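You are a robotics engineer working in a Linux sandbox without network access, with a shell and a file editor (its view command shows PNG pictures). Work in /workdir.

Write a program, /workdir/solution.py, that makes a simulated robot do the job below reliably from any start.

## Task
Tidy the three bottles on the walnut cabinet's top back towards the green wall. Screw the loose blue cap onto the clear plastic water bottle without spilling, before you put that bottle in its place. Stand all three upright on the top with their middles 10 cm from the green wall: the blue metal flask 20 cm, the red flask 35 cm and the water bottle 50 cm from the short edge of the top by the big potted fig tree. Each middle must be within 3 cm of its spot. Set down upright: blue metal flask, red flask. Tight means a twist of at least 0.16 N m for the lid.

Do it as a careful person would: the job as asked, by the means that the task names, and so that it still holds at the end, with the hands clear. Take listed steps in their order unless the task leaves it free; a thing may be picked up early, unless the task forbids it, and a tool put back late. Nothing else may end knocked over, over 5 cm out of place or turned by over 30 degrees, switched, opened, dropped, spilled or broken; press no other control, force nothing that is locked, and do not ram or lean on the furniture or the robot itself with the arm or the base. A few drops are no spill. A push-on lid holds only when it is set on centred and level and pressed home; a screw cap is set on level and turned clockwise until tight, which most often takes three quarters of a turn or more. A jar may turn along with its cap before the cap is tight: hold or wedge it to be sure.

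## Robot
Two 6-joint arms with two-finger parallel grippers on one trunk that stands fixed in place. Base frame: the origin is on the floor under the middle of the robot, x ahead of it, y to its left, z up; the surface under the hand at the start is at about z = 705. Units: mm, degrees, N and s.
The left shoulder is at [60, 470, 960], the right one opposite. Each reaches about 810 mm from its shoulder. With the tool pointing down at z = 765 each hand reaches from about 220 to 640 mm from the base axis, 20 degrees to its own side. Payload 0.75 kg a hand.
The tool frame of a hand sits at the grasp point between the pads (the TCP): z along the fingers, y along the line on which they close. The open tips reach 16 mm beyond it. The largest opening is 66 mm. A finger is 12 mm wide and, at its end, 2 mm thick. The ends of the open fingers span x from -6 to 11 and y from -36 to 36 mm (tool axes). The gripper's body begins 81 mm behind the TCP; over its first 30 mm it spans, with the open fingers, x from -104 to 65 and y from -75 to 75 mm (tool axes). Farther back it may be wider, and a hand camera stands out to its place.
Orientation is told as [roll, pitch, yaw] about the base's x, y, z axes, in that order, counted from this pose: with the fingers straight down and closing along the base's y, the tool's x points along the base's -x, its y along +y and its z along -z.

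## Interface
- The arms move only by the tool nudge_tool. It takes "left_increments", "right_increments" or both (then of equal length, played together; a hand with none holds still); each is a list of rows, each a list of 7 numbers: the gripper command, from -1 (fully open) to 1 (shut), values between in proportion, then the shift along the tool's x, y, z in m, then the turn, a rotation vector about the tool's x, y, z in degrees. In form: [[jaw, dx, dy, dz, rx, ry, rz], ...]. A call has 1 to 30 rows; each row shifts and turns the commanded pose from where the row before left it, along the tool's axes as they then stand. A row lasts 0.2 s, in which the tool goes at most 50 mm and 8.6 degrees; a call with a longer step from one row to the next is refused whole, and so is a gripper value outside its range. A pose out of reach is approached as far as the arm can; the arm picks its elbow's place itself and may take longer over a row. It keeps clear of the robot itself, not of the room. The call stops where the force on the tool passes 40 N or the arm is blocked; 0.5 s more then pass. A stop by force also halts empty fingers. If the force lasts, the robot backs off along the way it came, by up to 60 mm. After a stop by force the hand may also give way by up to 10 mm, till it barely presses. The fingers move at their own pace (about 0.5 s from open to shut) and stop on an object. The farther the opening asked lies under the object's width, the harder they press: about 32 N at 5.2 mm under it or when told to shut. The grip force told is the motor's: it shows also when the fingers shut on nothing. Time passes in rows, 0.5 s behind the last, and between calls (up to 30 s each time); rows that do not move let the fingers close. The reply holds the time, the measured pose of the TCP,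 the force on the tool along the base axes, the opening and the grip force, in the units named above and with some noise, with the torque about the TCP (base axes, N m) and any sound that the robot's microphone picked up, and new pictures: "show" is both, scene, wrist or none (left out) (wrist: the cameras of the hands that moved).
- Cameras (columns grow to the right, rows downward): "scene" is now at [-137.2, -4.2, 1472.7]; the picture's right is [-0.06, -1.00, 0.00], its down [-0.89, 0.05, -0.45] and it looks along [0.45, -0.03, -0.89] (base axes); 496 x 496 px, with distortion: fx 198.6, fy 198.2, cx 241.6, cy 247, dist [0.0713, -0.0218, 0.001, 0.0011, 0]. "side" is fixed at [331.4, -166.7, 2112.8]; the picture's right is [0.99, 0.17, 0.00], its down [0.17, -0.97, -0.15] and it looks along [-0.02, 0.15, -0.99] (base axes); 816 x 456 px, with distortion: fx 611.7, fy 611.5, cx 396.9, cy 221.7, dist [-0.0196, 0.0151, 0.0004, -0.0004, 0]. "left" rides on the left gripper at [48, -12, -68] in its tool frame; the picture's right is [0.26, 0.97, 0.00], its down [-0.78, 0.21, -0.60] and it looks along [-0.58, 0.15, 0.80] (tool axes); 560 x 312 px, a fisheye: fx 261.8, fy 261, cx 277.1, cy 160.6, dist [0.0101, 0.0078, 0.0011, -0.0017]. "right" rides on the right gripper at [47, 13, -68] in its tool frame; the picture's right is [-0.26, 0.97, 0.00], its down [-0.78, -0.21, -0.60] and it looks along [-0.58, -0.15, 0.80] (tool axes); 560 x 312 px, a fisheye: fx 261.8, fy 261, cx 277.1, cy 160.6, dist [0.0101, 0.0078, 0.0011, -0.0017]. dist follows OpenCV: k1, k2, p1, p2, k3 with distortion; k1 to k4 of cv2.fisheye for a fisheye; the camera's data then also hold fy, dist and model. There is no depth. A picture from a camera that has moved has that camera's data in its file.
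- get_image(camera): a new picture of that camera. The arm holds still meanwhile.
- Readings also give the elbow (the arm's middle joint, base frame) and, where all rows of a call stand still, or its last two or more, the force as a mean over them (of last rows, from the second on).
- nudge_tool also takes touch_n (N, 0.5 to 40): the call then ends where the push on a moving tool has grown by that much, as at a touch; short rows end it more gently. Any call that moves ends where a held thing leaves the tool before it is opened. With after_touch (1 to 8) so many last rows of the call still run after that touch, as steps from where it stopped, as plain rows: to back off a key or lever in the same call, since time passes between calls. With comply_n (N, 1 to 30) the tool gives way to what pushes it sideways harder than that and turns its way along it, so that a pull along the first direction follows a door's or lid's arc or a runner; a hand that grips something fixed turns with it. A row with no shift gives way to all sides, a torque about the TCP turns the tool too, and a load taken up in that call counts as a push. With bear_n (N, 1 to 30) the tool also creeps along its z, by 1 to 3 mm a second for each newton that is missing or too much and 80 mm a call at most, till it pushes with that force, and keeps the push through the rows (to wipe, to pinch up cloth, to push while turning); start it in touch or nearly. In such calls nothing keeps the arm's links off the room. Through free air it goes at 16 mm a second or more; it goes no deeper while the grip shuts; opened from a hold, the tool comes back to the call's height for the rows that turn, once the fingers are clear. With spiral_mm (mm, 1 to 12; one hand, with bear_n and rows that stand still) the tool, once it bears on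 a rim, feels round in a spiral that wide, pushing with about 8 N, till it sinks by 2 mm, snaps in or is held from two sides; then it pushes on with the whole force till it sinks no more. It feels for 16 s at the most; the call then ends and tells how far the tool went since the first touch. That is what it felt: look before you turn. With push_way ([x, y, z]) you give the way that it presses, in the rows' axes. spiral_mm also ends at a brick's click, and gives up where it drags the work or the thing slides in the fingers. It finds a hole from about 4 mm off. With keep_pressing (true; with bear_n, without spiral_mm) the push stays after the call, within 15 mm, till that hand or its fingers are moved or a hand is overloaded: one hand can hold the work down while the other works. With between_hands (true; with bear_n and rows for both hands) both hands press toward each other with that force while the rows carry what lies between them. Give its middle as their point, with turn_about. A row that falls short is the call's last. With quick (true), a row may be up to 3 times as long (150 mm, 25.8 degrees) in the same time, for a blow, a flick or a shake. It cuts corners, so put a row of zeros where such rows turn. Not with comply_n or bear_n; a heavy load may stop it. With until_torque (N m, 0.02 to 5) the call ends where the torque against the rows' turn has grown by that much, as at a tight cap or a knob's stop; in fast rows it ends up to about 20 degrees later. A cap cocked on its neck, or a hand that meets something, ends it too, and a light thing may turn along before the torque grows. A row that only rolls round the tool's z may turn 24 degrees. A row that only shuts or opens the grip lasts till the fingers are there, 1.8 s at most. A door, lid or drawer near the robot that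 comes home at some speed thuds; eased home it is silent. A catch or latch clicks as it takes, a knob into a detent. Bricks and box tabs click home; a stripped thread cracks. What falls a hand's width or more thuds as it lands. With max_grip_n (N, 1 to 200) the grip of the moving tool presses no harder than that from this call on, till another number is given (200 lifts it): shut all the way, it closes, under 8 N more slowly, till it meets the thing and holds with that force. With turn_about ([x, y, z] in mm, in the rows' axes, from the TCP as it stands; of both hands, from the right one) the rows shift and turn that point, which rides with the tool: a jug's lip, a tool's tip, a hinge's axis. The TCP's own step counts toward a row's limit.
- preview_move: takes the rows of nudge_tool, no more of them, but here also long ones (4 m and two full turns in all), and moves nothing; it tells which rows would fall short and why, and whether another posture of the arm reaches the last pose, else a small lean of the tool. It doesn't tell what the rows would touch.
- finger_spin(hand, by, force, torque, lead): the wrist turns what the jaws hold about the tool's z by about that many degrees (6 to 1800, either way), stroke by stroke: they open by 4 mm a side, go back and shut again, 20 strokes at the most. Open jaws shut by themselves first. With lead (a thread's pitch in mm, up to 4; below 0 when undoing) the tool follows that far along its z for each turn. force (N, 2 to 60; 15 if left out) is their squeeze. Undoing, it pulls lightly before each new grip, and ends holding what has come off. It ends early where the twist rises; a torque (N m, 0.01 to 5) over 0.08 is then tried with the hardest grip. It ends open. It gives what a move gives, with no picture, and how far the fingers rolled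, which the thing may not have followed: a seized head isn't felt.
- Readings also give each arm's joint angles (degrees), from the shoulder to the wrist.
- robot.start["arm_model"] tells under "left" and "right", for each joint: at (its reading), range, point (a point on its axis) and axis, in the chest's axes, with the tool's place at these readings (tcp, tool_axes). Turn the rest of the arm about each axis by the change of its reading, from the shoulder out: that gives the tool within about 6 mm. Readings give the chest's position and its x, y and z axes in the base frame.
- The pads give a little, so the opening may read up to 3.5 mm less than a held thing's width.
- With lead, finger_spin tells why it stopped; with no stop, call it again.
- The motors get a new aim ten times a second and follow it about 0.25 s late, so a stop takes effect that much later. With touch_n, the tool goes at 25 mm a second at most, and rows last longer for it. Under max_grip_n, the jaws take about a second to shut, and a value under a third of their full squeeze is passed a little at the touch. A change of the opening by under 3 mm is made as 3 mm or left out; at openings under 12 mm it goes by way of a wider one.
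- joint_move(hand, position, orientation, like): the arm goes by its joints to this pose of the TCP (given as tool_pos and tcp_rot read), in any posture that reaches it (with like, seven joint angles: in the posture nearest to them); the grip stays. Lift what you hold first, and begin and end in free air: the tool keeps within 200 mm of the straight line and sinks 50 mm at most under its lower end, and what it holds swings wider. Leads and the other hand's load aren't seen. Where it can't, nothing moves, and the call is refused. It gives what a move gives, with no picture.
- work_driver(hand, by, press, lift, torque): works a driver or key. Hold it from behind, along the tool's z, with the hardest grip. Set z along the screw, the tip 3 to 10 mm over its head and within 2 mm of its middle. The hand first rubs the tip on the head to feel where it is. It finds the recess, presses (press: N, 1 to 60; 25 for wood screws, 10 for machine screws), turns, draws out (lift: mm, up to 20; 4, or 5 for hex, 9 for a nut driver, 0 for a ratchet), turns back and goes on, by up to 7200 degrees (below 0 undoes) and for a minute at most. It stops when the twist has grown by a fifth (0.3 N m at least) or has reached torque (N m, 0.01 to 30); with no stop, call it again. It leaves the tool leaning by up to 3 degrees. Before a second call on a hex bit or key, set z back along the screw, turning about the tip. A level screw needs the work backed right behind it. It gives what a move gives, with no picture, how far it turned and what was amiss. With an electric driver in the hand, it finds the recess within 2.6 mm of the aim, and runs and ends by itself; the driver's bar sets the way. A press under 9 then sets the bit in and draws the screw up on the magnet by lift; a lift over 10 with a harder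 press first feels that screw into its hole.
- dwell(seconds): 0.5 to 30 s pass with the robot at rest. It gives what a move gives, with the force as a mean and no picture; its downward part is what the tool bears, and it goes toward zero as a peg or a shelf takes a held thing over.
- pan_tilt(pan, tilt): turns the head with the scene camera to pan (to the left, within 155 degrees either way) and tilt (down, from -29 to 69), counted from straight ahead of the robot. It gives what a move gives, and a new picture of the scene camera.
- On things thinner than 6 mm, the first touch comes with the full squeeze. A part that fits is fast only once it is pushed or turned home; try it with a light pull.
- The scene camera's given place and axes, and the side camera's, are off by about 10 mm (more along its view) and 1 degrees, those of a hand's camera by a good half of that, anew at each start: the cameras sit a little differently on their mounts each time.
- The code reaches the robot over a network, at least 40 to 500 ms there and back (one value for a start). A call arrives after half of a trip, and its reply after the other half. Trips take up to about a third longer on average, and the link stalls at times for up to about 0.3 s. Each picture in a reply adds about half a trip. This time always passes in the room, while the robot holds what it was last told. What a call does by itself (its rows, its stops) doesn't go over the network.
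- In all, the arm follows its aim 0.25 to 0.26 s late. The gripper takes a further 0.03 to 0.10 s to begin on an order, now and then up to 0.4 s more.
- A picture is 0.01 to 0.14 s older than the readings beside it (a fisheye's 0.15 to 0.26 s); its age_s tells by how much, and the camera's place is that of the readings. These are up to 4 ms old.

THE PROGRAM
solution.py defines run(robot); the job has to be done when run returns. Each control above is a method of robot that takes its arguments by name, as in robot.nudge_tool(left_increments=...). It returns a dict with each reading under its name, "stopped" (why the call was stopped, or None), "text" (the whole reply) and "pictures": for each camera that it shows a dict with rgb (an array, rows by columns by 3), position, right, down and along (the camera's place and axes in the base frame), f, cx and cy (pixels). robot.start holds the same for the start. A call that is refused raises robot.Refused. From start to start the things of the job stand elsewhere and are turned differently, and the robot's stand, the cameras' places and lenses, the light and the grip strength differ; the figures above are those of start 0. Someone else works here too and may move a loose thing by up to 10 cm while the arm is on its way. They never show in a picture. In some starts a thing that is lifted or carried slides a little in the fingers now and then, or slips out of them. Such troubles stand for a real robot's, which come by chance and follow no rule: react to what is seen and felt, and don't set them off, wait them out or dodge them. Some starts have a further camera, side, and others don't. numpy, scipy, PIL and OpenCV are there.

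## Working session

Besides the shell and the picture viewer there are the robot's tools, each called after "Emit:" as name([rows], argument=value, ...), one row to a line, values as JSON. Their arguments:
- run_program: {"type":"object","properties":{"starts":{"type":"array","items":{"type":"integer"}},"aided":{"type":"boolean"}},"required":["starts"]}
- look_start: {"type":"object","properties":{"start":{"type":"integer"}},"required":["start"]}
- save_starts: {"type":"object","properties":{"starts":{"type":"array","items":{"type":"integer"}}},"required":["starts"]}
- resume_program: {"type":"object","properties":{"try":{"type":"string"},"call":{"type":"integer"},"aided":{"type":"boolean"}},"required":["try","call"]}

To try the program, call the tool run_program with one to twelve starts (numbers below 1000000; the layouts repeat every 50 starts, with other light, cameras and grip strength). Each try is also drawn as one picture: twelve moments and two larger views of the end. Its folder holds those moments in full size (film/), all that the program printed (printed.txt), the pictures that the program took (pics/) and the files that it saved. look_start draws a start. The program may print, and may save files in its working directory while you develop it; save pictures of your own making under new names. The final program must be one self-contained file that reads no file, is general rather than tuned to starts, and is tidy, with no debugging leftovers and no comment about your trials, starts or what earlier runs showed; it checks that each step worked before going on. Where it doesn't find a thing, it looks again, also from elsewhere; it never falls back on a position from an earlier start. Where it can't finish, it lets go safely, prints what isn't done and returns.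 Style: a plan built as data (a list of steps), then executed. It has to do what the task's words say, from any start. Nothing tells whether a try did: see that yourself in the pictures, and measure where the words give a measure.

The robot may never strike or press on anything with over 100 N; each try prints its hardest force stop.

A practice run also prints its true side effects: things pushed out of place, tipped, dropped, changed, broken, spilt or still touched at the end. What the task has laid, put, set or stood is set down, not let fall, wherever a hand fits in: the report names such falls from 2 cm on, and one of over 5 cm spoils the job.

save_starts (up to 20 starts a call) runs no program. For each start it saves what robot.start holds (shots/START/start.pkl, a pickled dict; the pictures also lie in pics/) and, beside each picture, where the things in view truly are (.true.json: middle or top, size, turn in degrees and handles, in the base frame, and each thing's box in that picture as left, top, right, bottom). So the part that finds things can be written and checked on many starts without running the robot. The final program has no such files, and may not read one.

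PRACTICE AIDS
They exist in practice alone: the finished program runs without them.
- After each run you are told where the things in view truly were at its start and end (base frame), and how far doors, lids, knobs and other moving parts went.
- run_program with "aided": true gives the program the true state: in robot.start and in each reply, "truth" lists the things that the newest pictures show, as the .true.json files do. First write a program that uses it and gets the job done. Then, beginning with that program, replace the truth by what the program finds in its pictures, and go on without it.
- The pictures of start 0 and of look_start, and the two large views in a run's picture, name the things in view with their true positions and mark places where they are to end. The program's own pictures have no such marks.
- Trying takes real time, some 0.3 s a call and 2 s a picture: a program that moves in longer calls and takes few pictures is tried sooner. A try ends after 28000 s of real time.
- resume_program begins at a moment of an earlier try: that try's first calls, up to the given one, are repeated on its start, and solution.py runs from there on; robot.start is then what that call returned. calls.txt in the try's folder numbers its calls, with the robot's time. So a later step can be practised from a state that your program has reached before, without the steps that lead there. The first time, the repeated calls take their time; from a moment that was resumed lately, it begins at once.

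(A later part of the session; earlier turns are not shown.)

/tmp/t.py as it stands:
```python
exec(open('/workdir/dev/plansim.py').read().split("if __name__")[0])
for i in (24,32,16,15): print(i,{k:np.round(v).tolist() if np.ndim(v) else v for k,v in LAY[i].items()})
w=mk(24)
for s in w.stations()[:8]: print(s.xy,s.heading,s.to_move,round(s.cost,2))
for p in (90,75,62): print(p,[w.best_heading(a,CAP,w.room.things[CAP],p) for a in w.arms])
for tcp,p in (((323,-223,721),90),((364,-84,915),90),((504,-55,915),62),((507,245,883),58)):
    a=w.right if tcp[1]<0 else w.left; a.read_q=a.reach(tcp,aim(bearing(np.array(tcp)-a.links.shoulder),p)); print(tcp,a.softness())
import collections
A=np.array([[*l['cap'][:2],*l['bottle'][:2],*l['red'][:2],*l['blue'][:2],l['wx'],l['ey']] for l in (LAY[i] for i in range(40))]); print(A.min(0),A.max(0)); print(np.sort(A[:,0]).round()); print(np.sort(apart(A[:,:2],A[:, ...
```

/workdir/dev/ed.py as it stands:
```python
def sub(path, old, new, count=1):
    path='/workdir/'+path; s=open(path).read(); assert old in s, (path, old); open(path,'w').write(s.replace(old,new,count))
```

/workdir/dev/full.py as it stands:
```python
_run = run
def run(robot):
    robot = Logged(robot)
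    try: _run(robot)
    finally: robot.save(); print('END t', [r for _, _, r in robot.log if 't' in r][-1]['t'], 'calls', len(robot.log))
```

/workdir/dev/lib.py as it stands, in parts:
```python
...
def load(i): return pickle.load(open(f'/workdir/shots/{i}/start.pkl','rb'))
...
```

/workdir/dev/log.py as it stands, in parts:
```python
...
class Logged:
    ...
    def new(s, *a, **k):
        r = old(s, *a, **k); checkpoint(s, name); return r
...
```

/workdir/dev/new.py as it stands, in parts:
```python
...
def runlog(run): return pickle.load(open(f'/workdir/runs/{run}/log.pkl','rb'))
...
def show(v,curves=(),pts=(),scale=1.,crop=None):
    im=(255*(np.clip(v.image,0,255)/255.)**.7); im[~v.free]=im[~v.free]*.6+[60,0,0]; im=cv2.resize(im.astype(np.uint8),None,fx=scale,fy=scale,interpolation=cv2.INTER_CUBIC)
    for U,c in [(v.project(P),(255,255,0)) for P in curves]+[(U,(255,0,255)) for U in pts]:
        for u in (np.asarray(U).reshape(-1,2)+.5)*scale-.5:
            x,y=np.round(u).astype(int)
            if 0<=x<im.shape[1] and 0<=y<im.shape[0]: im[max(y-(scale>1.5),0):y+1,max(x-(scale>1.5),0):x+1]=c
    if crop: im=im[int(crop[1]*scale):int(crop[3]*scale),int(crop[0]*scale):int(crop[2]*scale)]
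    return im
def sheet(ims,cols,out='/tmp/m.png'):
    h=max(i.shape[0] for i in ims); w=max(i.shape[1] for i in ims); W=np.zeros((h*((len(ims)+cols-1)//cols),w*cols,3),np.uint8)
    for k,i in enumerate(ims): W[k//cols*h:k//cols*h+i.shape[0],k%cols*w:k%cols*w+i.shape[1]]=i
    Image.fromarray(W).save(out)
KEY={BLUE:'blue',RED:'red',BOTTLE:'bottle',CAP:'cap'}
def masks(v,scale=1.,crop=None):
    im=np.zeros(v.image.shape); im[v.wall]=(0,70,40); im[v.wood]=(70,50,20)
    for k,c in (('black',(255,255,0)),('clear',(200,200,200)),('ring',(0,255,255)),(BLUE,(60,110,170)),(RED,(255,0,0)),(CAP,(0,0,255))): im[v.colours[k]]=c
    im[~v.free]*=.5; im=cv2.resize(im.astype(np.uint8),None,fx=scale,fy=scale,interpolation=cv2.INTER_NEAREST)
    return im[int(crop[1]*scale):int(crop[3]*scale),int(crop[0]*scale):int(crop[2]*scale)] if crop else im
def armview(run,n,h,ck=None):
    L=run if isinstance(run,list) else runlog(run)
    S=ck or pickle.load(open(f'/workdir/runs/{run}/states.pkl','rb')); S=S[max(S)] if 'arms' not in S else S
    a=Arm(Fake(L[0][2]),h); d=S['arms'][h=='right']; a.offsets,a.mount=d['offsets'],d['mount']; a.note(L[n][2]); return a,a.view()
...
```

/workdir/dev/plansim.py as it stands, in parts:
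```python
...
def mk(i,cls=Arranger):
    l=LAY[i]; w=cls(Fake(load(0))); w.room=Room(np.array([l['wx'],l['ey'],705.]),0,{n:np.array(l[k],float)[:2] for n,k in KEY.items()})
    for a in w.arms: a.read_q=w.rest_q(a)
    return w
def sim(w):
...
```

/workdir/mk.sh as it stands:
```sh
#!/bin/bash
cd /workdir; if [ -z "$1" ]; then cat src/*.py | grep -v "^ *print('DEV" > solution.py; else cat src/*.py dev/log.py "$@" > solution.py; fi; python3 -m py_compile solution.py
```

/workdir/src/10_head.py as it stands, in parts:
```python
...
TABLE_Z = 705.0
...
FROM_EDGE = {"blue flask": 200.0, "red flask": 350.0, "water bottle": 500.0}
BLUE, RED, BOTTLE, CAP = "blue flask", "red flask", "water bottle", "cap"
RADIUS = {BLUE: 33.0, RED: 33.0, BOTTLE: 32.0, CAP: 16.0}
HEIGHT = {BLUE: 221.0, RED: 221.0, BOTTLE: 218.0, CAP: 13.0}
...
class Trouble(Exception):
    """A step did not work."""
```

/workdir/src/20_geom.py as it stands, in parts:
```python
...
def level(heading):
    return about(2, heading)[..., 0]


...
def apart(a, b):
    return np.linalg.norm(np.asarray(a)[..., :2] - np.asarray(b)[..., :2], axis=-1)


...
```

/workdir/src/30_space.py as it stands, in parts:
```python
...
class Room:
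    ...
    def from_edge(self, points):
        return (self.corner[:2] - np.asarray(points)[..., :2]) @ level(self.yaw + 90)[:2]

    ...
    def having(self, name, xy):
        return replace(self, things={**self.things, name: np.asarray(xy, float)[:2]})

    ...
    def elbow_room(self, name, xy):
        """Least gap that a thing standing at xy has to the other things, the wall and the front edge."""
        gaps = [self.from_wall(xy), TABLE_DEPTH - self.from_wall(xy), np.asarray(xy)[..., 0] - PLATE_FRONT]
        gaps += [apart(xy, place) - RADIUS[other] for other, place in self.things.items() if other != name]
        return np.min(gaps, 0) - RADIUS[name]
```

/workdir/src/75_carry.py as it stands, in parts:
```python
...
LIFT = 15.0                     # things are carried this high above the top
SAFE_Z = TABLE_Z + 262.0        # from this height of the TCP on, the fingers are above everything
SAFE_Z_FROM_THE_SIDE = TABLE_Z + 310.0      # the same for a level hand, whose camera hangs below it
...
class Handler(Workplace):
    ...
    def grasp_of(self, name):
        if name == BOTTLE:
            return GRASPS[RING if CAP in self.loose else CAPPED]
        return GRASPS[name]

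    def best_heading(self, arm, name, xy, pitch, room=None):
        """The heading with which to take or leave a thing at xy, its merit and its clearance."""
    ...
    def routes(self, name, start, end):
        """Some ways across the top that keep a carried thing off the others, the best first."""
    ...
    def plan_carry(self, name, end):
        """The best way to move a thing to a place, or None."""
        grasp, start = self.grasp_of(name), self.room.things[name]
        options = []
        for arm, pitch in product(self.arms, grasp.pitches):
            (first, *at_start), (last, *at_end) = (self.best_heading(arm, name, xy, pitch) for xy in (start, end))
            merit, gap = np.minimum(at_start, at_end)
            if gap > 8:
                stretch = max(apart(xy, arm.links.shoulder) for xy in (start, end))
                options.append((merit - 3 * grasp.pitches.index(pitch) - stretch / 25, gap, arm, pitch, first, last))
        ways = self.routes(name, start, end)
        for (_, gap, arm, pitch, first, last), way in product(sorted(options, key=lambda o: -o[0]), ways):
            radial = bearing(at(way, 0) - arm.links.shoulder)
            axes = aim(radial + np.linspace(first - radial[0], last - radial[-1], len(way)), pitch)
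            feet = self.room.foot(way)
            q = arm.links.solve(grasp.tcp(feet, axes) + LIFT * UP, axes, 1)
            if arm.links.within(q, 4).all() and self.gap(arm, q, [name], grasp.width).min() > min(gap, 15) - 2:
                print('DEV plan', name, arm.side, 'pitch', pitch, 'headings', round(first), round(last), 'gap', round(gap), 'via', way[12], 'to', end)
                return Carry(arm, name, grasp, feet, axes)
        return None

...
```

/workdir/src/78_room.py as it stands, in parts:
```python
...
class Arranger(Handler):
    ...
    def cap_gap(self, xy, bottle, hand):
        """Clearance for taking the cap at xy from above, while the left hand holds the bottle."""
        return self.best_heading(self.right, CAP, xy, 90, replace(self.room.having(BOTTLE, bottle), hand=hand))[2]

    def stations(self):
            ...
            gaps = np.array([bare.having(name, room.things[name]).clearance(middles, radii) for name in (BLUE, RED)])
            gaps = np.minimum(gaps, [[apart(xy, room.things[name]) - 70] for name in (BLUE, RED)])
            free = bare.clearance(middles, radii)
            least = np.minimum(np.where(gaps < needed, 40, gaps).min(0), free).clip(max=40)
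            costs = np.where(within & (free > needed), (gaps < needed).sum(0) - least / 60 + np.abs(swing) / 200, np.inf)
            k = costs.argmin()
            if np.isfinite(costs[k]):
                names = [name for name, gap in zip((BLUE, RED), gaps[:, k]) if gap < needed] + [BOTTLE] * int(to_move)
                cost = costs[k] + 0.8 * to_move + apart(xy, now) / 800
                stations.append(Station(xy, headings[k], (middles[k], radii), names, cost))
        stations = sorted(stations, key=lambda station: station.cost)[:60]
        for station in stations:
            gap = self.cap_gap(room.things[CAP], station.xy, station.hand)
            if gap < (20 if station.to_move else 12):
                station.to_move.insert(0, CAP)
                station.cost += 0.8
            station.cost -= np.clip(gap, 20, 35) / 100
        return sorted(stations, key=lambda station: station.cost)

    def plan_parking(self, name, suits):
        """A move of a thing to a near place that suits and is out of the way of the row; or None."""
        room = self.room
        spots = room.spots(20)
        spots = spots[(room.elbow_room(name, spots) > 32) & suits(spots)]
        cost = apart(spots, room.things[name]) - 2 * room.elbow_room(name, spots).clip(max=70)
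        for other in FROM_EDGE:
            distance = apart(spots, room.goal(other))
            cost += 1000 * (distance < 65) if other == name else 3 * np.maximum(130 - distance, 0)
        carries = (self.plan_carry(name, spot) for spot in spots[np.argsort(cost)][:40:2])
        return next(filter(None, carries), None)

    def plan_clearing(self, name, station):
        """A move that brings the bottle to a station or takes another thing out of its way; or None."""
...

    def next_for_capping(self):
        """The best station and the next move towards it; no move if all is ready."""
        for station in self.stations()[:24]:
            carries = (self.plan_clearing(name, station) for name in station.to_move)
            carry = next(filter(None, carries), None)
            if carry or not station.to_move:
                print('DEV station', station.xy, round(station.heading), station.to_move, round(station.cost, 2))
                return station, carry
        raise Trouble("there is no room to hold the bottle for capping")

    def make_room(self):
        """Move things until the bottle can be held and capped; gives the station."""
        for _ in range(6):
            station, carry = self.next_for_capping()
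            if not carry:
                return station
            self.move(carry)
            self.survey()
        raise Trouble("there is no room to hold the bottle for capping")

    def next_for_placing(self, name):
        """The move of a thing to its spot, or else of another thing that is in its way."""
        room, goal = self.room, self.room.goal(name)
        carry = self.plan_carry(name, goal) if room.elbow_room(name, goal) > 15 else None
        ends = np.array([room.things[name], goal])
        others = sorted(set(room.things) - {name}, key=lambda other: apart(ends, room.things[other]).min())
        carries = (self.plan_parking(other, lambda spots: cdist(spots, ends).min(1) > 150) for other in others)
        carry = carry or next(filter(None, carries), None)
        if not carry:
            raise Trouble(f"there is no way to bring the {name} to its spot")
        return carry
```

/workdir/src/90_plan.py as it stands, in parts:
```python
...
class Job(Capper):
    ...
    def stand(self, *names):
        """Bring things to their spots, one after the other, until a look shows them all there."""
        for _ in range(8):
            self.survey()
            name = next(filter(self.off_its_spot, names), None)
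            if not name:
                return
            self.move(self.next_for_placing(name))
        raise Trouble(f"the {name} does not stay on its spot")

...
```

```bash
cd /workdir && python3 - <<'EOF'
exec(open('/workdir/dev/ed.py').read())
sub('src/78_room.py','''                cost = costs[k] + 0.8 * to_move + apart(xy, now) / 800
''','''                crowding = max(170 - apart(xy, room.things[CAP]), 0) / 300
                cost = costs[k] + to_move * (0.8 + crowding) + apart(xy, now) / 800
''')
s=open('src/78_room.py').read()
a=s.index('    def next_for_capping'); b=s.index('    def make_room')
s=s[:a]+'''    def plan_all(self, station):
        """The moves that make a station ready, or None if one of them cannot be made."""
        room, carries, waiting = self.room, [], list(station.to_move)
        while waiting:
            carry = next(filter(None, (self.plan_clearing(name, station) for name in waiting)), None)
            if not carry:
                break
            carries.append(carry)
            waiting.remove(carry.name)
            self.room = self.room.having(carry.name, carry.feet[-1])
        self.room = room
        return None if waiting else carries

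    def plan_thinning(self, places, but):
        """A move that takes a thing away from some places, the nearest one that can be moved; or None."""
        things = self.room.things
        near = sorted((apart(places, things[name]).min(), name) for name in things if name != but)
        carries = (self.plan_parking(name, lambda spots: cdist(spots, places).min(1) > max(distance + 30, 160))
                   for distance, name in near)
        return next(filter(None, carries), None)

    def next_for_capping(self):
        """The best station if it is ready, else the next move towards one."""
        stations = self.stations()
        for station in stations[:8] + stations[8::6]:
            carries = self.plan_all(station)
            if carries is not None:
                print('DEV station', station.xy, round(station.heading), station.to_move, round(station.cost, 2))
                return (None, carries[0]) if carries else (station, None)
        stuck = BOTTLE if self.can_take(CAP) else CAP
        carry = self.plan_thinning(self.room.things[stuck][None], stuck)
        if not carry:
            raise Trouble("there is no room to hold the bottle for capping")
        return None, carry

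'''+s[b:]
s=s.replace('''            if not carry:
                return station
''','''            if station:
                return station
''').replace("for _ in range(6):\n            station","for _ in range(8):\n            station")
a=s.index('        ends = np.array([room.things[name], goal])'); b=s.index('        if not carry:\n            raise Trouble(f"there is no way')
s=s[:a]+'''        places = [room.things[name], goal] if self.can_take(name) else [room.things[name]]
        carry = carry or self.plan_thinning(np.array(places), name)
'''+s[b:]
s=s.replace('''    def plan_parking(self, name, suits):
        """A move of a thing to a near place that suits and is out of the way of the row; or None."""
        room = self.room
        spots = room.spots(20)
''','''    def can_take(self, name):
        ways = product(self.arms, self.grasp_of(name).pitches)
        return any(self.best_heading(arm, name, self.room.things[name], pitch)[2] > LEAST_GAP for arm, pitch in ways)

    def plan_parking(self, name, suits):
        """A move of a thing to a near place that suits and is out of the way of the row; or None."""
        if not self.can_take(name):
            return None
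        room = self.room
        spots = room.spots(20)
''')
open('src/78_room.py','w').write(s)
sub('src/75_carry.py','if gap > 8:','if gap > LEAST_GAP:')
sub('src/75_carry.py','SAFE_Z = TABLE_Z','LEAST_GAP = 8.0                 # between a hand that takes a thing and all else\nSAFE_Z = TABLE_Z')
open('dev/fuzz.py','w').write('''exec(open('/workdir/dev/plansim.py').read().split("if __name__")[0])
def fuzzed(seed):
    rng=np.random.default_rng(seed); w=mk(seed%40); name=[BLUE,RED,BOTTLE,CAP][rng.integers(4)]
    while True:
        xy=w.room.things[name]+level(rng.uniform(0,360))[:2]*rng.uniform(40,100)
        if w.room.elbow_room(name,xy)>15 and w.room.from_edge(xy)>50: break
    w.room.things[name]=xy; return w,name
if __name__=='__main__':
  for seed in range(int(sys.argv[1]),int(sys.argv[2])):
    w,name=fuzzed(seed); s=' '.join('%s%s'%(KEY[n],x.round().astype(int).tolist()) for n,x in w.room.things.items()); t=time.time()
    with contextlib.redirect_stdout(io.StringIO()): o=sim(w)
    print(seed,KEY[name],'%.0fs'%(time.time()-t),s,'::',o,flush=True)
''')
EOF
export OMP_NUM_THREADS=1 OPENBLAS_NUM_THREADS=1; (python3 dev/fuzz.py 0 60 > /tmp/fuzz.txt 2>&1 &); time python3 dev/plansim.py > /tmp/plansim.txt 2>&1; awk '{n=gsub(/>/,">"); c[n]++} END{for(k in c) print k" moves: "c[k]}' /tmp/plansim.txt; grep -E "TROUBLE|^(24|32|16|15) |>.*>.*>" /tmp/plansim.txt; sleep 100; wc -l /tmp/fuzz.txt; grep -E "TROUBLE|Error|>.*>.*>.*>" /tmp/fuzz.txt
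```

```text
1 moves: 12
2 moves: 26
4 moves: 2
15 6s cap>[320, -190](r90) red>[500, 230](l58) CAP h-79 g39 c31 blue(l58) blue>[420, 90](l58) blue>[360, 90](l58) red(l44) bottle(r62)
16 5s cap>[290, -290](r62) bottle>[410, -170](r90) CAP h-41 g38 c29 blue(l58) red(l58) bottle(r62)
24 11s bottle>[420, -180](r75) cap>[300, -280](r75) CAP h-53 g39 c30 blue(l58) red(l58) bottle(r62)
30 4s red>[460, -320](r58) bottle>[400, -140](r90) CAP h-48 g46 c38 blue(l58) blue>[440, 180](l58) bottle>[340, -140](r90) red(r58) bottle(r62)
32 8s bottle>[400, -170](r90) cap>[300, -290](r62) CAP h-42 g26 c30 blue(l58) red(l58) bottle(r62)
52 /tmp/fuzz.txt
24 red 8s blue[273, 292] red[341, 244] bottle[292, -9] cap[300, -82] :: bottle>[440, -160](r75) cap>[300, -240](r90) CAP h-58 g78 c29 bottle>[440, -200](r90) bottle>[440, -240](r90) bottle>[440, -280](r90) bottle>[360, -300](r90) blue>[440, 380](l58) red(l58) bottle(r62)
39 cap 4s blue[374, 168] red[386, -41] bottle[272, -95] cap[284, -192] :: red>[440, -210](r58) bottle>[400, -90](r90) CAP h-58 g41 c25 blue(l58) bottle>[360, -70](r90) blue>[440, 230](l58) bottle>[320, -50](r90) red(r44) bottle(r62)
40 bottle 4s blue[388, 123] red[342, -34] bottle[416, -94] cap[300, -222] :: red>[460, -230](r58) bottle>[420, -110](r75) CAP h-50 g49 c34 blue(l58) bottle>[380, -90](r90) blue>[440, 230](l58) bottle>[340, -70](r90) red(r44) bottle(r62)
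real	2m34.466s
user	2m22.422s
sys	0m9.283s
```

```bash
cd /workdir && python3 - <<'EOF'
exec(open('/workdir/dev/ed.py').read())
sub('src/75_carry.py','''        grasp, start = self.grasp_of(name), self.room.things[name]
        options = []
''','''        if self.room.elbow_room(name, end) < 15:
            return None
        grasp, start, options = self.grasp_of(name), self.room.things[name], []
''')
sub('src/75_carry.py','''        ways = self.routes(name, start, end)
''','''        ways = self.routes(name, start, end) if options else []
''')
s=open('src/78_room.py').read()
a=s.index('    def plan_parking'); b=s.index('    def plan_all')
s=s[:a]+'''    def can_stand(self, names, things):
        """Whether the named things could be brought to their spots in turn, if things stood as given."""
        room = self.room
        self.room = replace(room, things={name: xy for name, xy in things.items() if name != CAP})
        for name in names:
            possible = self.plan_carry(name, room.goal(name)) is not None
            if not possible:
                break
            self.room = self.room.having(name, room.goal(name))
        self.room = room
        return possible

    def plan_parking(self, name, suits, helps=None):
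        """A move of a thing to a near place that suits, is out of the row's way and best also helps; or None."""
        if not self.can_take(name):
            return None
        room = self.room
        spots = room.spots(20)
        spots = spots[(room.elbow_room(name, spots) > 32) & suits(spots)]
        cost = apart(spots, room.things[name]) - 2 * room.elbow_room(name, spots).clip(max=70)
        for other in FROM_EDGE:
            distance = apart(spots, room.goal(other))
            cost += 1000 * (distance < 65) if other == name else 3 * np.maximum(130 - distance, 0)
        first = None
        for carry in filter(None, (self.plan_carry(name, spot) for spot in spots[np.argsort(cost)][:50:2])):
            if not helps or helps(carry.feet[-1, :2]):
                return carry
            first = first or carry
        return first

    def plan_clearing(self, name, station):
        """A move that brings the bottle to a station or takes another thing out of its way; or None."""
        def suits(spots):
            if name == CAP:
                return np.array([self.cap_gap(spot, station.xy, station.hand) > 28 for spot in spots], bool)
            middles, radii = station.hand
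            low = middles[:, 2] - radii < TABLE_Z + HEIGHT[name] + 35
            gaps = (cdist(spots, middles[low, :2]) - radii[low]).min(1) - RADIUS[name]
            return (gaps > 35) & (apart(spots, station.xy) > 115) & (apart(spots, self.room.things[CAP]) > 150)

        def helps(spot):
            return name == CAP or self.can_stand((BLUE, RED), {**self.room.things, BOTTLE: station.xy, name: spot})

        return self.plan_carry(name, station.xy) if name == BOTTLE else self.plan_parking(name, suits, helps)

'''+s[b:]
a=s.index('    def plan_thinning'); b=s.index('    def next_for_capping')
s=s[:a]+'''    def plan_freeing(self, name):
        """A move that takes the nearest thing that can be moved farther away from the named one; or None."""
        things = self.room.things
        for distance, other in sorted((apart(things[name], xy), other) for other, xy in things.items() if other != name):
            carry = self.plan_parking(other, lambda spots: apart(spots, things[name]) > max(distance + 40, 160))
            if carry:
                return carry
        return None

'''+s[b:]
s=s.replace('''        stuck = BOTTLE if self.can_take(CAP) else CAP
        carry = self.plan_thinning(self.room.things[stuck][None], stuck)
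''','''        carry = self.plan_freeing(BOTTLE if self.can_take(CAP) else CAP)
''')
a=s.index('    def next_for_placing')
s=s[:a]+'''    def next_for_placing(self, name):
        """The move of a thing to its spot, or else of another thing that is in its way."""
        things, goal = self.room.things, self.room.goal(name)
        carry = self.plan_carry(name, goal)
        for other in reversed(FROM_EDGE):
            if not carry and other != name and self.can_stand([name], {n: things[n] for n in things if n != other}):
                carry = self.plan_parking(other, lambda spots: apart(spots, things[other]) > 50,
                                          lambda spot: self.can_stand([name], {**things, other: spot}))
        carry = carry or self.plan_freeing(name)
        if not carry:
            raise Trouble(f"there is no way to bring the {name} to its spot")
        return carry


'''
open('src/78_room.py','w').write(s)
EOF
export OMP_NUM_THREADS=1 OPENBLAS_NUM_THREADS=1; (python3 dev/fuzz.py 0 56 > /tmp/fuzz.txt 2>&1 &); time python3 dev/plansim.py > /tmp/plansim.txt 2>&1; awk '{n=gsub(/>/,">"); c[n]++} END{for(k in c) print k" moves: "c[k]}' /tmp/plansim.txt; grep -E "TROUBLE|Error|^(24|32|30|15) |>.*>.*>" /tmp/plansim.txt; sleep 110; wc -l /tmp/fuzz.txt; grep -E "TROUBLE|Error|>.*>.*>" /tmp/fuzz.txt
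```

```text
1 moves: 12
2 moves: 26
3 moves: 2
15 15s cap>[320, -190](r90) red>[500, 230](l58) CAP h-79 g39 c31 blue(l58) blue>[380, 70](l58) red(l44) bottle(r62)
24 13s bottle>[420, -180](r75) cap>[300, -280](r75) CAP h-53 g39 c30 blue(l58) red(l58) bottle(r62)
30 6s red>[460, -320](r58) bottle>[400, -140](r90) CAP h-48 g46 c38 blue(l58) bottle>[360, -100](r90) red(r58) bottle(r62)
32 6s bottle>[400, -170](r90) cap>[300, -290](r62) CAP h-42 g26 c30 blue(l58) red(l58) bottle(r62)
56 /tmp/fuzz.txt
15 cap 4s blue[385, 224] red[274, 45] bottle[326, -62] cap[324, -232] :: red>[460, 30](l58) CAP h-79 g39 c60 red>[380, 50](l58) blue(l58) bottle>[360, -110](r90) red(r58) bottle(r62)
22 cap 23s blue[273, 270] red[302, 81] bottle[373, -61] cap[314, -99] :: red>[360, 160](l58) bottle>[420, -180](r90) cap>[300, -280](r62) CAP h-61 g48 c33 blue(l58) red(l58) bottle(r62)
24 red 7s blue[273, 292] red[341, 244] bottle[292, -9] cap[300, -82] :: bottle>[440, -160](r75) cap>[300, -240](r90) CAP h-58 g78 c29 bottle>[460, -200](r90) bottle>[480, -240](r90) bottle>[500, -280](r62) TROUBLE there is no way to bring the blue flask to its spot
real	3m3.898s
user	2m45.076s
sys	0m16.340s
```

```bash
cd /workdir && python3 - <<'EOF'
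exec(open('/workdir/dev/ed.py').read())
sub('src/78_room.py','''        first = None
        for carry in filter(None, (self.plan_carry(name, spot) for spot in spots[np.argsort(cost)][:50:2])):
            if not helps or helps(carry.feet[-1, :2]):
                return carry
            first = first or carry
        return first
''','''        spots, first = spots[np.argsort(cost)], None
        for _ in range(30):
            carry = self.plan_carry(name, spots[0]) if len(spots) else None
            if carry and (not helps or helps(spots[0])):
                return carry
            spots, first = spots[apart(spots, spots[:1]) > 35], first or carry
        return first
''')
sub('src/78_room.py','''        """A move that takes the nearest thing that can be moved farther away from the named one; or None."""
        things = self.room.things
        for distance, other in sorted((apart(things[name], xy), other) for other, xy in things.items() if other != name):
            carry = self.plan_parking(other, lambda spots: apart(spots, things[name]) > max(distance + 40, 160))
            if carry:
                return carry
        return None
''','''        """A move that takes a close neighbour away from a thing, or else the thing away from them; or None."""
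        here = self.room.things[name]
        others = {other: xy for other, xy in self.room.things.items() if other != name}
        near = [other for other in sorted(others, key=lambda other: apart(here, others[other]))
                if apart(here, others[other]) < 170]
        carries = (self.plan_parking(other, lambda spots: apart(spots, here) > 180) for other in near)
        return next(filter(None, carries), None) or self.plan_parking(name, lambda spots: apart(spots, here) > 60)
''')
open('/tmp/t.py','w').write('''exec(open('/workdir/dev/fuzz.py').read().split("if __name__=='__main__':\\n  for seed")[0])
for w in (fuzzed(24)[0], mk(15), mk(30)):
    with contextlib.redirect_stdout(io.StringIO()): o=sim(w)
    print(o)
w=fuzzed(24)[0]
for n in (BLUE,RED): print([np.round(w.best_heading(w.left,n,w.room.things[n],p),0) for p in (58,50,44)])
''')
EOF
export OMP_NUM_THREADS=1 OPENBLAS_NUM_THREADS=1; timeout 300 python3 /tmp/t.py; ./mk.sh dev/full.py
```

```text
bottle>[440, -160](r75) cap>[300, -240](r90) CAP h-58 g78 c29 blue(l58) red(l58) bottle(r62)
cap>[320, -190](r90) red>[460, 10](l58) CAP h-79 g39 c31 blue(l58) red(r58) bottle(r62)
red>[500, -80](r58) bottle>[400, -140](r90) CAP h-48 g41 c38 blue(l58) red(r58) bottle(r62)
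[array([-40.,  35.,  36.]), array([-24.,  29.,  31.]), array([ 0., 10., 15.])]
[array([  1., -15., -10.]), array([-71., -15., -11.]), array([  1., -15., -11.])]
```

Emit:
run_program(starts=[1,24,16])

```text
start 1: the program ran to its end; ended at 452 s after 227 calls; force stops 0; side effects: none; picture: runs/026_start1/film.png
truly, at the start (base frame, mm): vacuum flask middle [295.0, 269.0, 806.0], turned -97.0 degrees; narrow walnut top top [410.0, 69.0, 705.0], turned -90.0 degrees; vacuum flask middle [262.0, 71.0, 806.0], turned 54.0 degrees; water bottle middle [379.0, -59.0, 811.0], turned 108.0 degrees; flask cap middle [262.0, 71.0, 906.0], turned 54.0 degrees; flask cap middle [295.0, 269.0, 906.0], turned -97.0 degrees; lid middle [333.0, -180.0, 711.0], turned -90.0 degrees
truly, at the end (base frame, mm): vacuum flask middle [295.0, 269.0, 806.0], turned -97.0 degrees; narrow walnut top top [410.0, 69.0, 705.0], turned -90.0 degrees; vacuum flask middle [380.0, 169.0, 806.0], turned 32.0 degrees; water bottle middle [338.0, -49.0, 811.0], turned 111.0 degrees; dark cloth middle [404.0, -503.0, 721.0], its own corners [[384.0, -483.0, 706.0], [333.0, -540.0, 721.0], [461.0, -610.0, 706.0], [463.0, -463.0, 706.0]], 37% lying open
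.0], 1.51), 'red flask': ([389.0, 168.0], 1.42), 'water bottle': ([344.0, -48.0], 2.73), 'cap': ([340.0, -177.0], 1.84)}

CHECKPOINT 186 survey t 356.1
DEV station [344.4 -47.6] -65 [] -0.83
DEV glance blue flask 0.29 0.28 6; DEV glance red flask 0.0 0.06 48; DEV glance water bottle 1.23 1.22 4; DEV glance cap 0.76 0.75 0; DEV side 2397 45.9; DEV side foot #193 None [344.4 -47.6]
Trouble: the bottle is not in front of the left hand.
DEV trouble at #192 4 ['attempt', 'cap_bottle', 'new', 'take_hold']
DEV survey {'blue flask': ([300.0, 268.0], 1.47), 'red flask': ([388.0, 168.0], 1.45), 'water bottle': ([343.0, -48.0], 2.77), 'cap': ([340.0, -178.0], 1.86)}

CHECKPOINT 198 survey t 383.2
DEV station [344.4 -47.6] -65 [] -0.83
DEV glance blue flask 0.24 0.23 8; DEV glance red flask 0.0 0.05 52; DEV glance water bottle 1.23 1.22 4; DEV glance cap 0.76 0.75 0; DEV side 2267 45.5; DEV side foot #205 None [344.4 -47.6]
Trouble: the bottle is not in front of the left hand.
DEV trouble at #204 4 ['attempt', 'cap_bottle', 'new', 'take_hold']
DEV survey {'blue flask': ([302.0, 264.0], 1.48), 'red flask': ([388.0, 168.0], 1.44), 'water bottle': ([343.0, -48.0], 2.75), 'cap': ([340.0, -178.0], 1.87)}

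CHECKPOINT 210 survey t 410.6
DEV station [344.4 -47.6] -65 [] -0.83
DEV glance blue flask 0.24 0.23 14; DEV glance red flask 0.0 0.04 48; DEV glance water bottle 1.21 1.2 4; DEV glance cap 0.74 0.69 4; DEV side 2139 45.3; DEV side foot #217 None [344.4 -47.6]
Trouble: the bottle is not in front of the left hand.
DEV trouble at #216 4 ['attempt', 'cap_bottle', 'new', 'take_hold']
DEV survey {'blue flask': ([303.0, 265.0], 1.48), 'red flask': ([388.0, 168.0], 1.42), 'water bottle': ([344.0, -48.0], 2.78), 'cap': ([339.0, -178.0], 1.9)}

CHECKPOINT 222 survey t 438.1
DEV station [344.4 -47.6] -65 [] -0.83
Trouble: the left arm did not get where it was sent.
DEV trouble at #224 5 ['attempt', 'cap_bottle', 'new', 'take_hold', 'travel']
Trouble: the left arm did not get where it was sent.
DEV trouble at #225 4 ['attempt', 'free_hands', 'rest', 'travel']
Trouble: the left arm did not get where it was sent.
DEV trouble at #226 4 ['attempt', 'free_hands', 'rest', 'travel']
Trouble: the left arm did not get where it was sent.
DEV trouble at #227 4 ['attempt', 'free_hands', 'rest', 'travel']
Not done: screw the cap onto the water bottle; stand the blue flask on its spot; stand the red flask on its spot; stand the water bottle on its spot; check the whole row.
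END t 452.2 calls 228

start 24: the program ran to its end; ended at 659 s after 363 calls; force stops 3, the hardest at 50 N; side effects: none; picture: runs/026_start24/film.png
truly, at the start (base frame, mm): vacuum flask middle [273.0, 292.0, 806.0], turned -168.0 degrees; narrow walnut top top [410.0, 118.0, 705.0], turned -90.0 degrees; vacuum flask middle [269.0, 200.0, 806.0], turned -8.0 degrees; water bottle middle [292.0, -9.0, 811.0], turned 48.0 degrees; flask cap middle [269.0, 200.0, 906.0], turned -8.0 degrees; flask cap middle [273.0, 292.0, 906.0], turned -168.0 degrees; lid middle [300.0, -82.0, 711.0], turned -90.0 degrees
truly, at the end (base frame, mm): vacuum flask middle [504.0, 250.0, 806.0], turned -116.0 degrees; narrow walnut top top [410.0, 118.0, 705.0], turned -90.0 degrees; vacuum flask middle [509.0, 94.0, 806.0], turned 26.0 degrees; water bottle middle [499.0, -51.0, 811.0], turned 28.0 degrees; flask cap middle [504.0, 250.0, 906.0], turned -116.0 degrees; dark cloth middle [404.0, -453.0, 721.0], its own corners [[383.0, -433.0, 706.0], [333.0, -490.0, 721.0], [461.0, -560.0, 706.0], [463.0, -413.0, 706.0]], 37% lying open; pothos in a red pot middle [362.0, -712.0, 884.0], turned -90.0 degrees
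V mark #295 0.1; DEV leg [-0.1  0.1  2.4] 61.9 [-4.2  4.2 -2.9]
DEV mark #297 0.0; DEV leg [-0.8  0.8  1.3] 61.9 [-0.7  1.2 -1.5]
DEV mark #299 0.1; DEV leg [2.  0.6 0.8] 61.9 [ 2.5 -3.4 -0.9]
DEV mark #301 0.4; DEV leg [ 1.3  2.9 -3.1] 61.9 [-6.7  7.9 -5.9]
DEV mark #303 0.5; DEV leg [1.4 0.3 0.9] 61.9 [-4.6  4.9 -3.8]
DEV mark #305 0.4; DEV leg [-0.8 -1.4  1.6] 61.9 [-2.6  3.3 -1.7]
DEV mark #307 0.4; DEV leg [-0.   0.4  0.1] 61.9 [-6.9  7.6 -3.8]
DEV mark #310 0.3; DEV   set -5.0 [ 3.7 -2.4  2.8] [ 0.  -0.4  0.1]
DEV   set -10.0 [ 4.3 -3.8  2.8] [-8.8  6.9  1.7]
DEV survey {'blue flask': ([504.0, 252.0], 2.34), 'red flask': ([511.0, 94.0], 2.02), 'water bottle': ([419.0, -183.0], 2.98)}

CHECKPOINT 320 survey t 587.4
Done: stand the red flask on its spot.
DEV survey {'blue flask': ([504.0, 250.0], 2.32), 'red flask': ([511.0, 94.0], 1.96), 'water bottle': ([419.0, -183.0], 3.14)}

CHECKPOINT 323 survey t 590.5
DEV plan water bottle right pitch 62 headings 39 44 gap 47 via [ 460.4 -113.8] to [501.9 -47.1]
DEV glance blue flask 0.93 0.92 9; DEV glance red flask 0.6 0.59 4; DEV glance water bottle 1.85 1.77 6; DEV measure cap on the bottle [1.0] 80 80 [0.55, 0.39, 0.59]; DEV sight #330 water bottle [ 423.6 -177.7  702.9]
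DEV measure cap on the bottle [1.0] 77 79 [0.31, 0.23, 0.37]; DEV sight #338 water bottle [ 422.8 -178.5  703.4]
DEV   down [ 419.1 -179.6  942.6] [ 0.2 -1.1  0. ] [-2.8 -2.1 -4.1]
DEV   down [ 419.4 -180.   935.1] [ 2.1 -1.   1.1] [4.9 2.4 1.7]
DEV   down [ 419.6 -180.4  927.6] [-0.4  0.7 -0.2] [ 3.6  1.  -2. ]
DEV   down [ 419.9 -180.7  920.1] [-0.5  1.1  1.7] [-3.  -1.8 -1.2]
DEV   down [ 419.9 -180.7  920.1] [-0.4  0.3  0.3] [-2.4 -2.7 -3.5]
DEV grip 30.2 [-0.4 -0.1  0.3]
DEV lifted [ 2.7  1.3 -1.5] 30.2
DEV leg [-1.2  0.1 -0.9] 30.2 [-9.6 -7.  -8.6]
DEV leg [-0.1  1.  -0.5] 30.2 [ 2.5  2.2 -3.1]
DEV leg [ 1.3 -2.5 -1.2] 30.2 [-10.6  -9.7  -9.8]
DEV leg [-0.6 -0.8 -0.9] 30.2 [-10.6  -9.8  -7.4]
DEV leg [-0.3 -0.4 -1.2] 30.2 [-0.7  0.6 -2.8]
DEV   set -5.0 [ 1.2  0.7 -1.9] [-5.8 -5.9 -5.6]
DEV   set -10.0 [ 3.   1.8 -2. ] [-4.  -3.  -1.7]
DEV survey {'blue flask': ([504.0, 252.0], 2.37), 'red flask': ([511.0, 94.0], 2.01), 'water bottle': ([499.0, -52.0], 2.94)}

CHECKPOINT 360 survey t 656.0
Done: stand the water bottle on its spot.
DEV survey {'blue flask': ([504.0, 252.0], 2.49), 'red flask': ([512.0, 94.0], 2.01), 'water bottle': ([499.0, -50.0], 2.93)}

CHECKPOINT 363 survey t 659.1
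Done: check the whole row.
END t 659.1 calls 364

start 16: the program ran to its end; ended at 651 s after 364 calls; force stops 0; side effects: none; picture: runs/026_start16/film.png
truly, at the start (base frame, mm): vacuum flask middle [330.0, 289.0, 806.0], turned 107.0 degrees; narrow walnut top top [360.0, 69.0, 705.0], turned -90.0 degrees; vacuum flask middle [272.0, 162.0, 806.0], turned -7.0 degrees; water bottle middle [251.0, -97.0, 811.0], turned 100.0 degrees; flask cap middle [272.0, 162.0, 906.0], turned -7.0 degrees; flask cap middle [330.0, 289.0, 906.0], turned 107.0 degrees; lid middle [250.0, -222.0, 711.0], turned -90.0 degrees
truly, at the end (base frame, mm): vacuum flask middle [454.0, 201.0, 806.0], turned 114.0 degrees; narrow walnut top top [360.0, 69.0, 705.0], turned -90.0 degrees; vacuum flask middle [455.0, 50.0, 806.0], turned 35.0 degrees; water bottle middle [450.0, -103.0, 811.0], turned 80.0 degrees; flask cap middle [454.0, 201.0, 906.0], turned 114.0 degrees; dark cloth middle [354.0, -503.0, 721.0], its own corners [[334.0, -483.0, 706.0], [283.0, -540.0, 721.0], [411.0, -610.0, 706.0], [413.0, -463.0, 706.0]], 37% lying open; lid middle [450.0, -103.0, 915.0], turned 147.0 degrees
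ight pitch 62 headings 45 43 gap 47 via [ 426.7 -114.8] to [456.2 -98.1]
DEV glance blue flask 0.85 0.87 9; DEV glance red flask 0.72 0.73 9; DEV glance water bottle 1.86 1.78 6; DEV measure cap on the bottle [1.0] 80 80 [0.49, 0.43, 0.55]; DEV sight #307 water bottle [ 401.7 -127.1  700.9]
DEV measure cap on the bottle [1.0] 80 80 [0.28, 0.23, 0.32]; DEV sight #313 water bottle [ 400.6 -127.9  701.9]
DEV   down [ 398.8 -129.7  941. ] [-0.4 -0.6 -0.7] [-1.6 -1.6 -3.5]
DEV   down [ 398.6 -130.   933.4] [-0.3  0.1  0. ] [ 0.2  1.3 -2.1]
DEV   down [ 398.4 -130.2  925.9] [1.  0.9 0.3] [-0.1 -0.5 -2. ]
DEV   down [ 398.2 -130.5  918.4] [-0.7 -0.6 -0.4] [-0.5 -0.4 -2.7]
DEV   down [ 398.2 -130.5  918.4] [1.1 0.9 1.1] [ 1.1  1.2 -1.2]
DEV grip 30.1 [0.9 1.  1.1]
DEV lifted [ 0.9  0.5 -3.4] 30.1
DEV leg [ 1.5 -1.5  0.8] 30.1 [-1.7 -1.9 -5.7]
DEV leg [-0.2 -0.6 -1.4] 30.1 [-3.5 -4.9 -6.3]
DEV   set -5.0 [ 2.2  1.7 -2.3] [-1.6 -1.1 -5. ]
DEV   set -10.0 [ 3.4  4.3 -2.4] [10.6  9.3  0.7]
DEV survey {'blue flask': ([457.0, 203.0], 1.85), 'red flask': ([459.0, 53.0], 1.78), 'water bottle': ([457.0, -93.0], 3.56)}

CHECKPOINT 332 survey t 597.4
DEV plan water bottle right pitch 62 headings 43 43 gap 37 via [461. -93.] to [456.2 -98.1]
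DEV glance blue flask 0.96 0.96 9; DEV glance red flask 0.77 0.78 8; DEV glance water bottle 1.48 1.4 9; DEV measure cap on the bottle [1.0] 80 80 [0.42, 0.35, 0.5]; DEV sight #339 water bottle [461.2 -91.8 700.6]
DEV measure cap on the bottle [1.0] 80 80 [0.29, 0.23, 0.32]; DEV sight #342 water bottle [460.6 -92.7 701.7]
DEV   down [457.9 -95.6 940.6] [ 0.4  1.  -0.1] [-2.4 -1.5 -2. ]
DEV   down [457.9 -95.5 933.1] [ 0.8  0.  -1.5] [9.7 7.  1.3]
DEV   down [457.9 -95.3 925.6] [ 0.  -0.5 -0.1] [-4.  -2.6 -3.1]
DEV   down [457.8 -95.2 918.1] [-0.2  0.8  1.4] [ 4.7  2.6 -0.3]
DEV   down [457.8 -95.2 918.1] [-0.9 -0.7  0.2] [-8.2 -6.2 -4.3]
DEV grip 29.7 [ 0.6 -0.9  0.5]
DEV lifted [-0.4 -0.7 -2.9] 29.7
DEV leg [2.1 0.7 1.2] 29.7 [ 9.9  8.9 -2.9]
DEV   set -5.0 [ 1.6  0.6 -2. ] [ 0.4  2.2 -5.2]
DEV   set -10.0 [ 2.4  2.8 -2.3] [-1.2 -0.1 -2.7]
DEV survey {'blue flask': ([458.0, 204.0], 1.98), 'red flask': ([458.0, 52.0], 1.83), 'water bottle': ([455.0, -99.0], 3.59)}

CHECKPOINT 361 survey t 647.4
Done: stand the water bottle on its spot.
DEV survey {'blue flask': ([457.0, 204.0], 2.01), 'red flask': ([459.0, 51.0], 1.72), 'water bottle': ([455.0, -99.0], 3.56)}

CHECKPOINT 364 survey t 650.6
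Done: check the whole row.
END t 650.6 calls 365
```

```bash
cd /workdir && grep -n "Trouble\|trouble\|plan\|station\|screwed\|peck\|hold\|side" runs/026_start24/printed.txt | cut -c1-260; echo; grep -n "Trouble\|trouble\|plan\|station\|screwed\|peck\|hold\|side" runs/026_start16/printed.txt | cut -c1-260; cat > /tmp/t.py <<'EOF'
exec(open('/workdir/dev/new.py').read())
L=runlog('026_start1')
S=pickle.load(open('/workdir/runs/026_start1/states.pkl','rb'))[186]
a,v=armview(L,192,'left',S)
sheet([show(v,scale=1.5),masks(v,1.5)],1)
for n in range(221,228):
    r=L[n][2]
    if 'left_joint angles' in r: print(n,L[n][0],len(L[n][1].get('left_increments',[])),r['left_joint angles'],[l for l in r['text'].split('\n') if not l.startswith(('left_','right_','chest','head','t:'))])
for n in range(186,199):
    r=L[n][2]
    if 'left_joint angles' in r: print(n,L[n][0],len(L[n][1].get('left_increments',[])),r['left_joint angles'],[l[:200] for l in r['text'].split('\n') if not l.startswith(('left_','right_','chest','head','t:'))])
print([np.round(x['offsets'],1) for x in S['arms']], S['arms'][0]['lead'])
EOF
python3 /tmp/t.py
```

```text
6:DEV plan water bottle right pitch 75 headings 63 39 gap 97 via [361.9 -17.4] to [ 422.3 -177.3]
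7:DEV plan cap right pitch 75 headings 83 86 gap 24 via [ 299.4 -180.5] to [ 302.6 -277.6]
8:DEV station [ 422.3 -177.3] -53 ['cap', 'water bottle'] 1.08
30:DEV plan cap right pitch 75 headings 83 86 gap 24 via [ 282.3 -177.6] to [ 302.6 -277.6]
31:DEV station [ 417.5 -182.7] -57 ['cap'] 0.01
49:Trouble: the right arm was stopped: stopped in row 5 (right hand): the force on the tool passed its limit at 44 N (the readings are from after the stop); the commanded pose is now the measured one.
50:DEV trouble at #109 6 ['attempt', 'cap_bottle', 'make_room', 'move', 'set_down', 'follow']
54:Trouble: the right arm was stopped: stopped in row 4 (right hand): the force on the tool passed its limit at 45 N (the readings are from after the stop); the commanded pose is now the measured one.
55:DEV trouble at #113 4 ['attempt', 'free_hands', 'set_down', 'follow']
59:Trouble: the right arm was stopped: stopped in row 4 (right hand): the force on the tool passed its limit at 50 N (the readings are from after the stop); the commanded pose is now the measured one.
60:DEV trouble at #117 4 ['attempt', 'free_hands', 'set_down', 'follow']
67:DEV station [ 417.5 -182.7] -57 [] -0.9
68:DEV glance blue flask 0.31 0.37 54; DEV glance red flask 0.59 0.58 6; DEV glance water bottle 0.94 0.92 4; DEV glance cap 0.99 0.98 14; DEV side 1886 30.8; DEV side foot #139 [ 421.5 -178.9  705.2] [ 417.5 -182.7]
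75:DEV hold 49.7 [ 0.4 -0.5  0.4] [-1.6  1.4  0.6]
77:CHECKPOINT 148 take_hold t 287.1
89:DEV   peck [  0.9   0.  212.4] [-2.6 -2.8  0. ]
90:DEV   peck [ -0.1   0.3 205.8] [-3.9 -4.1 -2.7]
114:DEV screwed 275.0 0.45041054559685356 15
121:DEV plan blue flask left pitch 58 headings -80 -26 gap 36 via [481.1 262.9] to [501.1 252.9]
150:DEV plan red flask left pitch 58 headings -52 -16 gap 41 via [501.5 102.9] to [501.5 102.9]
181:DEV plan water bottle right pitch 62 headings 39 44 gap 47 via [ 460.4 -113.8] to [501.9 -47.1]

6:DEV plan cap right pitch 62 headings 132 104 gap 20 via [ 277.6 -244. ] to [ 297.1 -269. ]
7:DEV plan water bottle right pitch 90 headings 63 44 gap 67 via [ 396.5 -148.4] to [ 396.5 -148.4]
8:DEV station [ 396.5 -148.4] -45 ['cap', 'water bottle'] 1.12
24:DEV plan water bottle right pitch 90 headings 63 45 gap 69 via [ 396.4 -128.4] to [ 396.4 -128.4]
25:DEV station [ 396.4 -128.4] -45 ['water bottle'] 0.2
45:DEV station [ 403.7 -119.3] -40 [] -0.76
46:DEV glance blue flask 0.06 0.12 34; DEV glance red flask 0.38 0.39 18; DEV glance water bottle 0.9 0.86 13; DEV glance cap 0.93 0.84 4; DEV side 2607 29.6; DEV side foot #121 [ 395.6 -130.3  702.9] [ 403.7 -119.3]
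53:DEV hold 50.4 [ 0.3 -1.  -0.1] [-2.1  2.7  1.6]
55:CHECKPOINT 129 take_hold t 251.1
67:DEV   peck [ -0.1   1.4 213.4] [6.3 6.7 1.7]
68:DEV   peck [  0.1   0.1 207. ] [6.  7.1 5.1]
92:DEV screwed 275.0 0.5323365954463366 25
99:DEV plan blue flask left pitch 58 headings -41 -34 gap 41 via [395.  245.7] to [454.5 201.9]
127:DEV plan red flask left pitch 58 headings -55 -15 gap 41 via [366.  108.2] to [455.4  51.9]
156:DEV plan water bottle right pitch 62 headings 45 43 gap 47 via [ 426.7 -114.8] to [456.2 -98.1]
173:DEV plan water bottle right pitch 62 headings 43 43 gap 37 via [461. -93.] to [456.2 -98.1]Traceback (most recent call last):
  File "/tmp/t.py", line 4, in <module>
    a,v=armview(L,192,'left',S)
        ~~~~~~~^^^^^^^^^^^^^^^^
  File "<string>", line 37, in armview
  File "/workdir/src/50_arm.py", line 195, in view
    return self.cover_fingers(self.picture().placed(*self.mount)).placed(*self.camera())
                              ~~~~~~~~~~~~^^
  File "/workdir/src/50_arm.py", line 181, in picture
    self.send([np.zeros(6)], show="wrist")
    ~~~~~~~~~^^^^^^^^^^^^^^^^^^^^^^^^^^^^^
  File "/workdir/src/50_arm.py", line 65, in send
    self.note(self.robot.nudge_tool(**{f"{self.side}_increments": part}, **options))
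              ^^^^^^^^^^^^^^^^^^^^^
AttributeError: 'Fake' object has no attribute 'nudge_tool'
```

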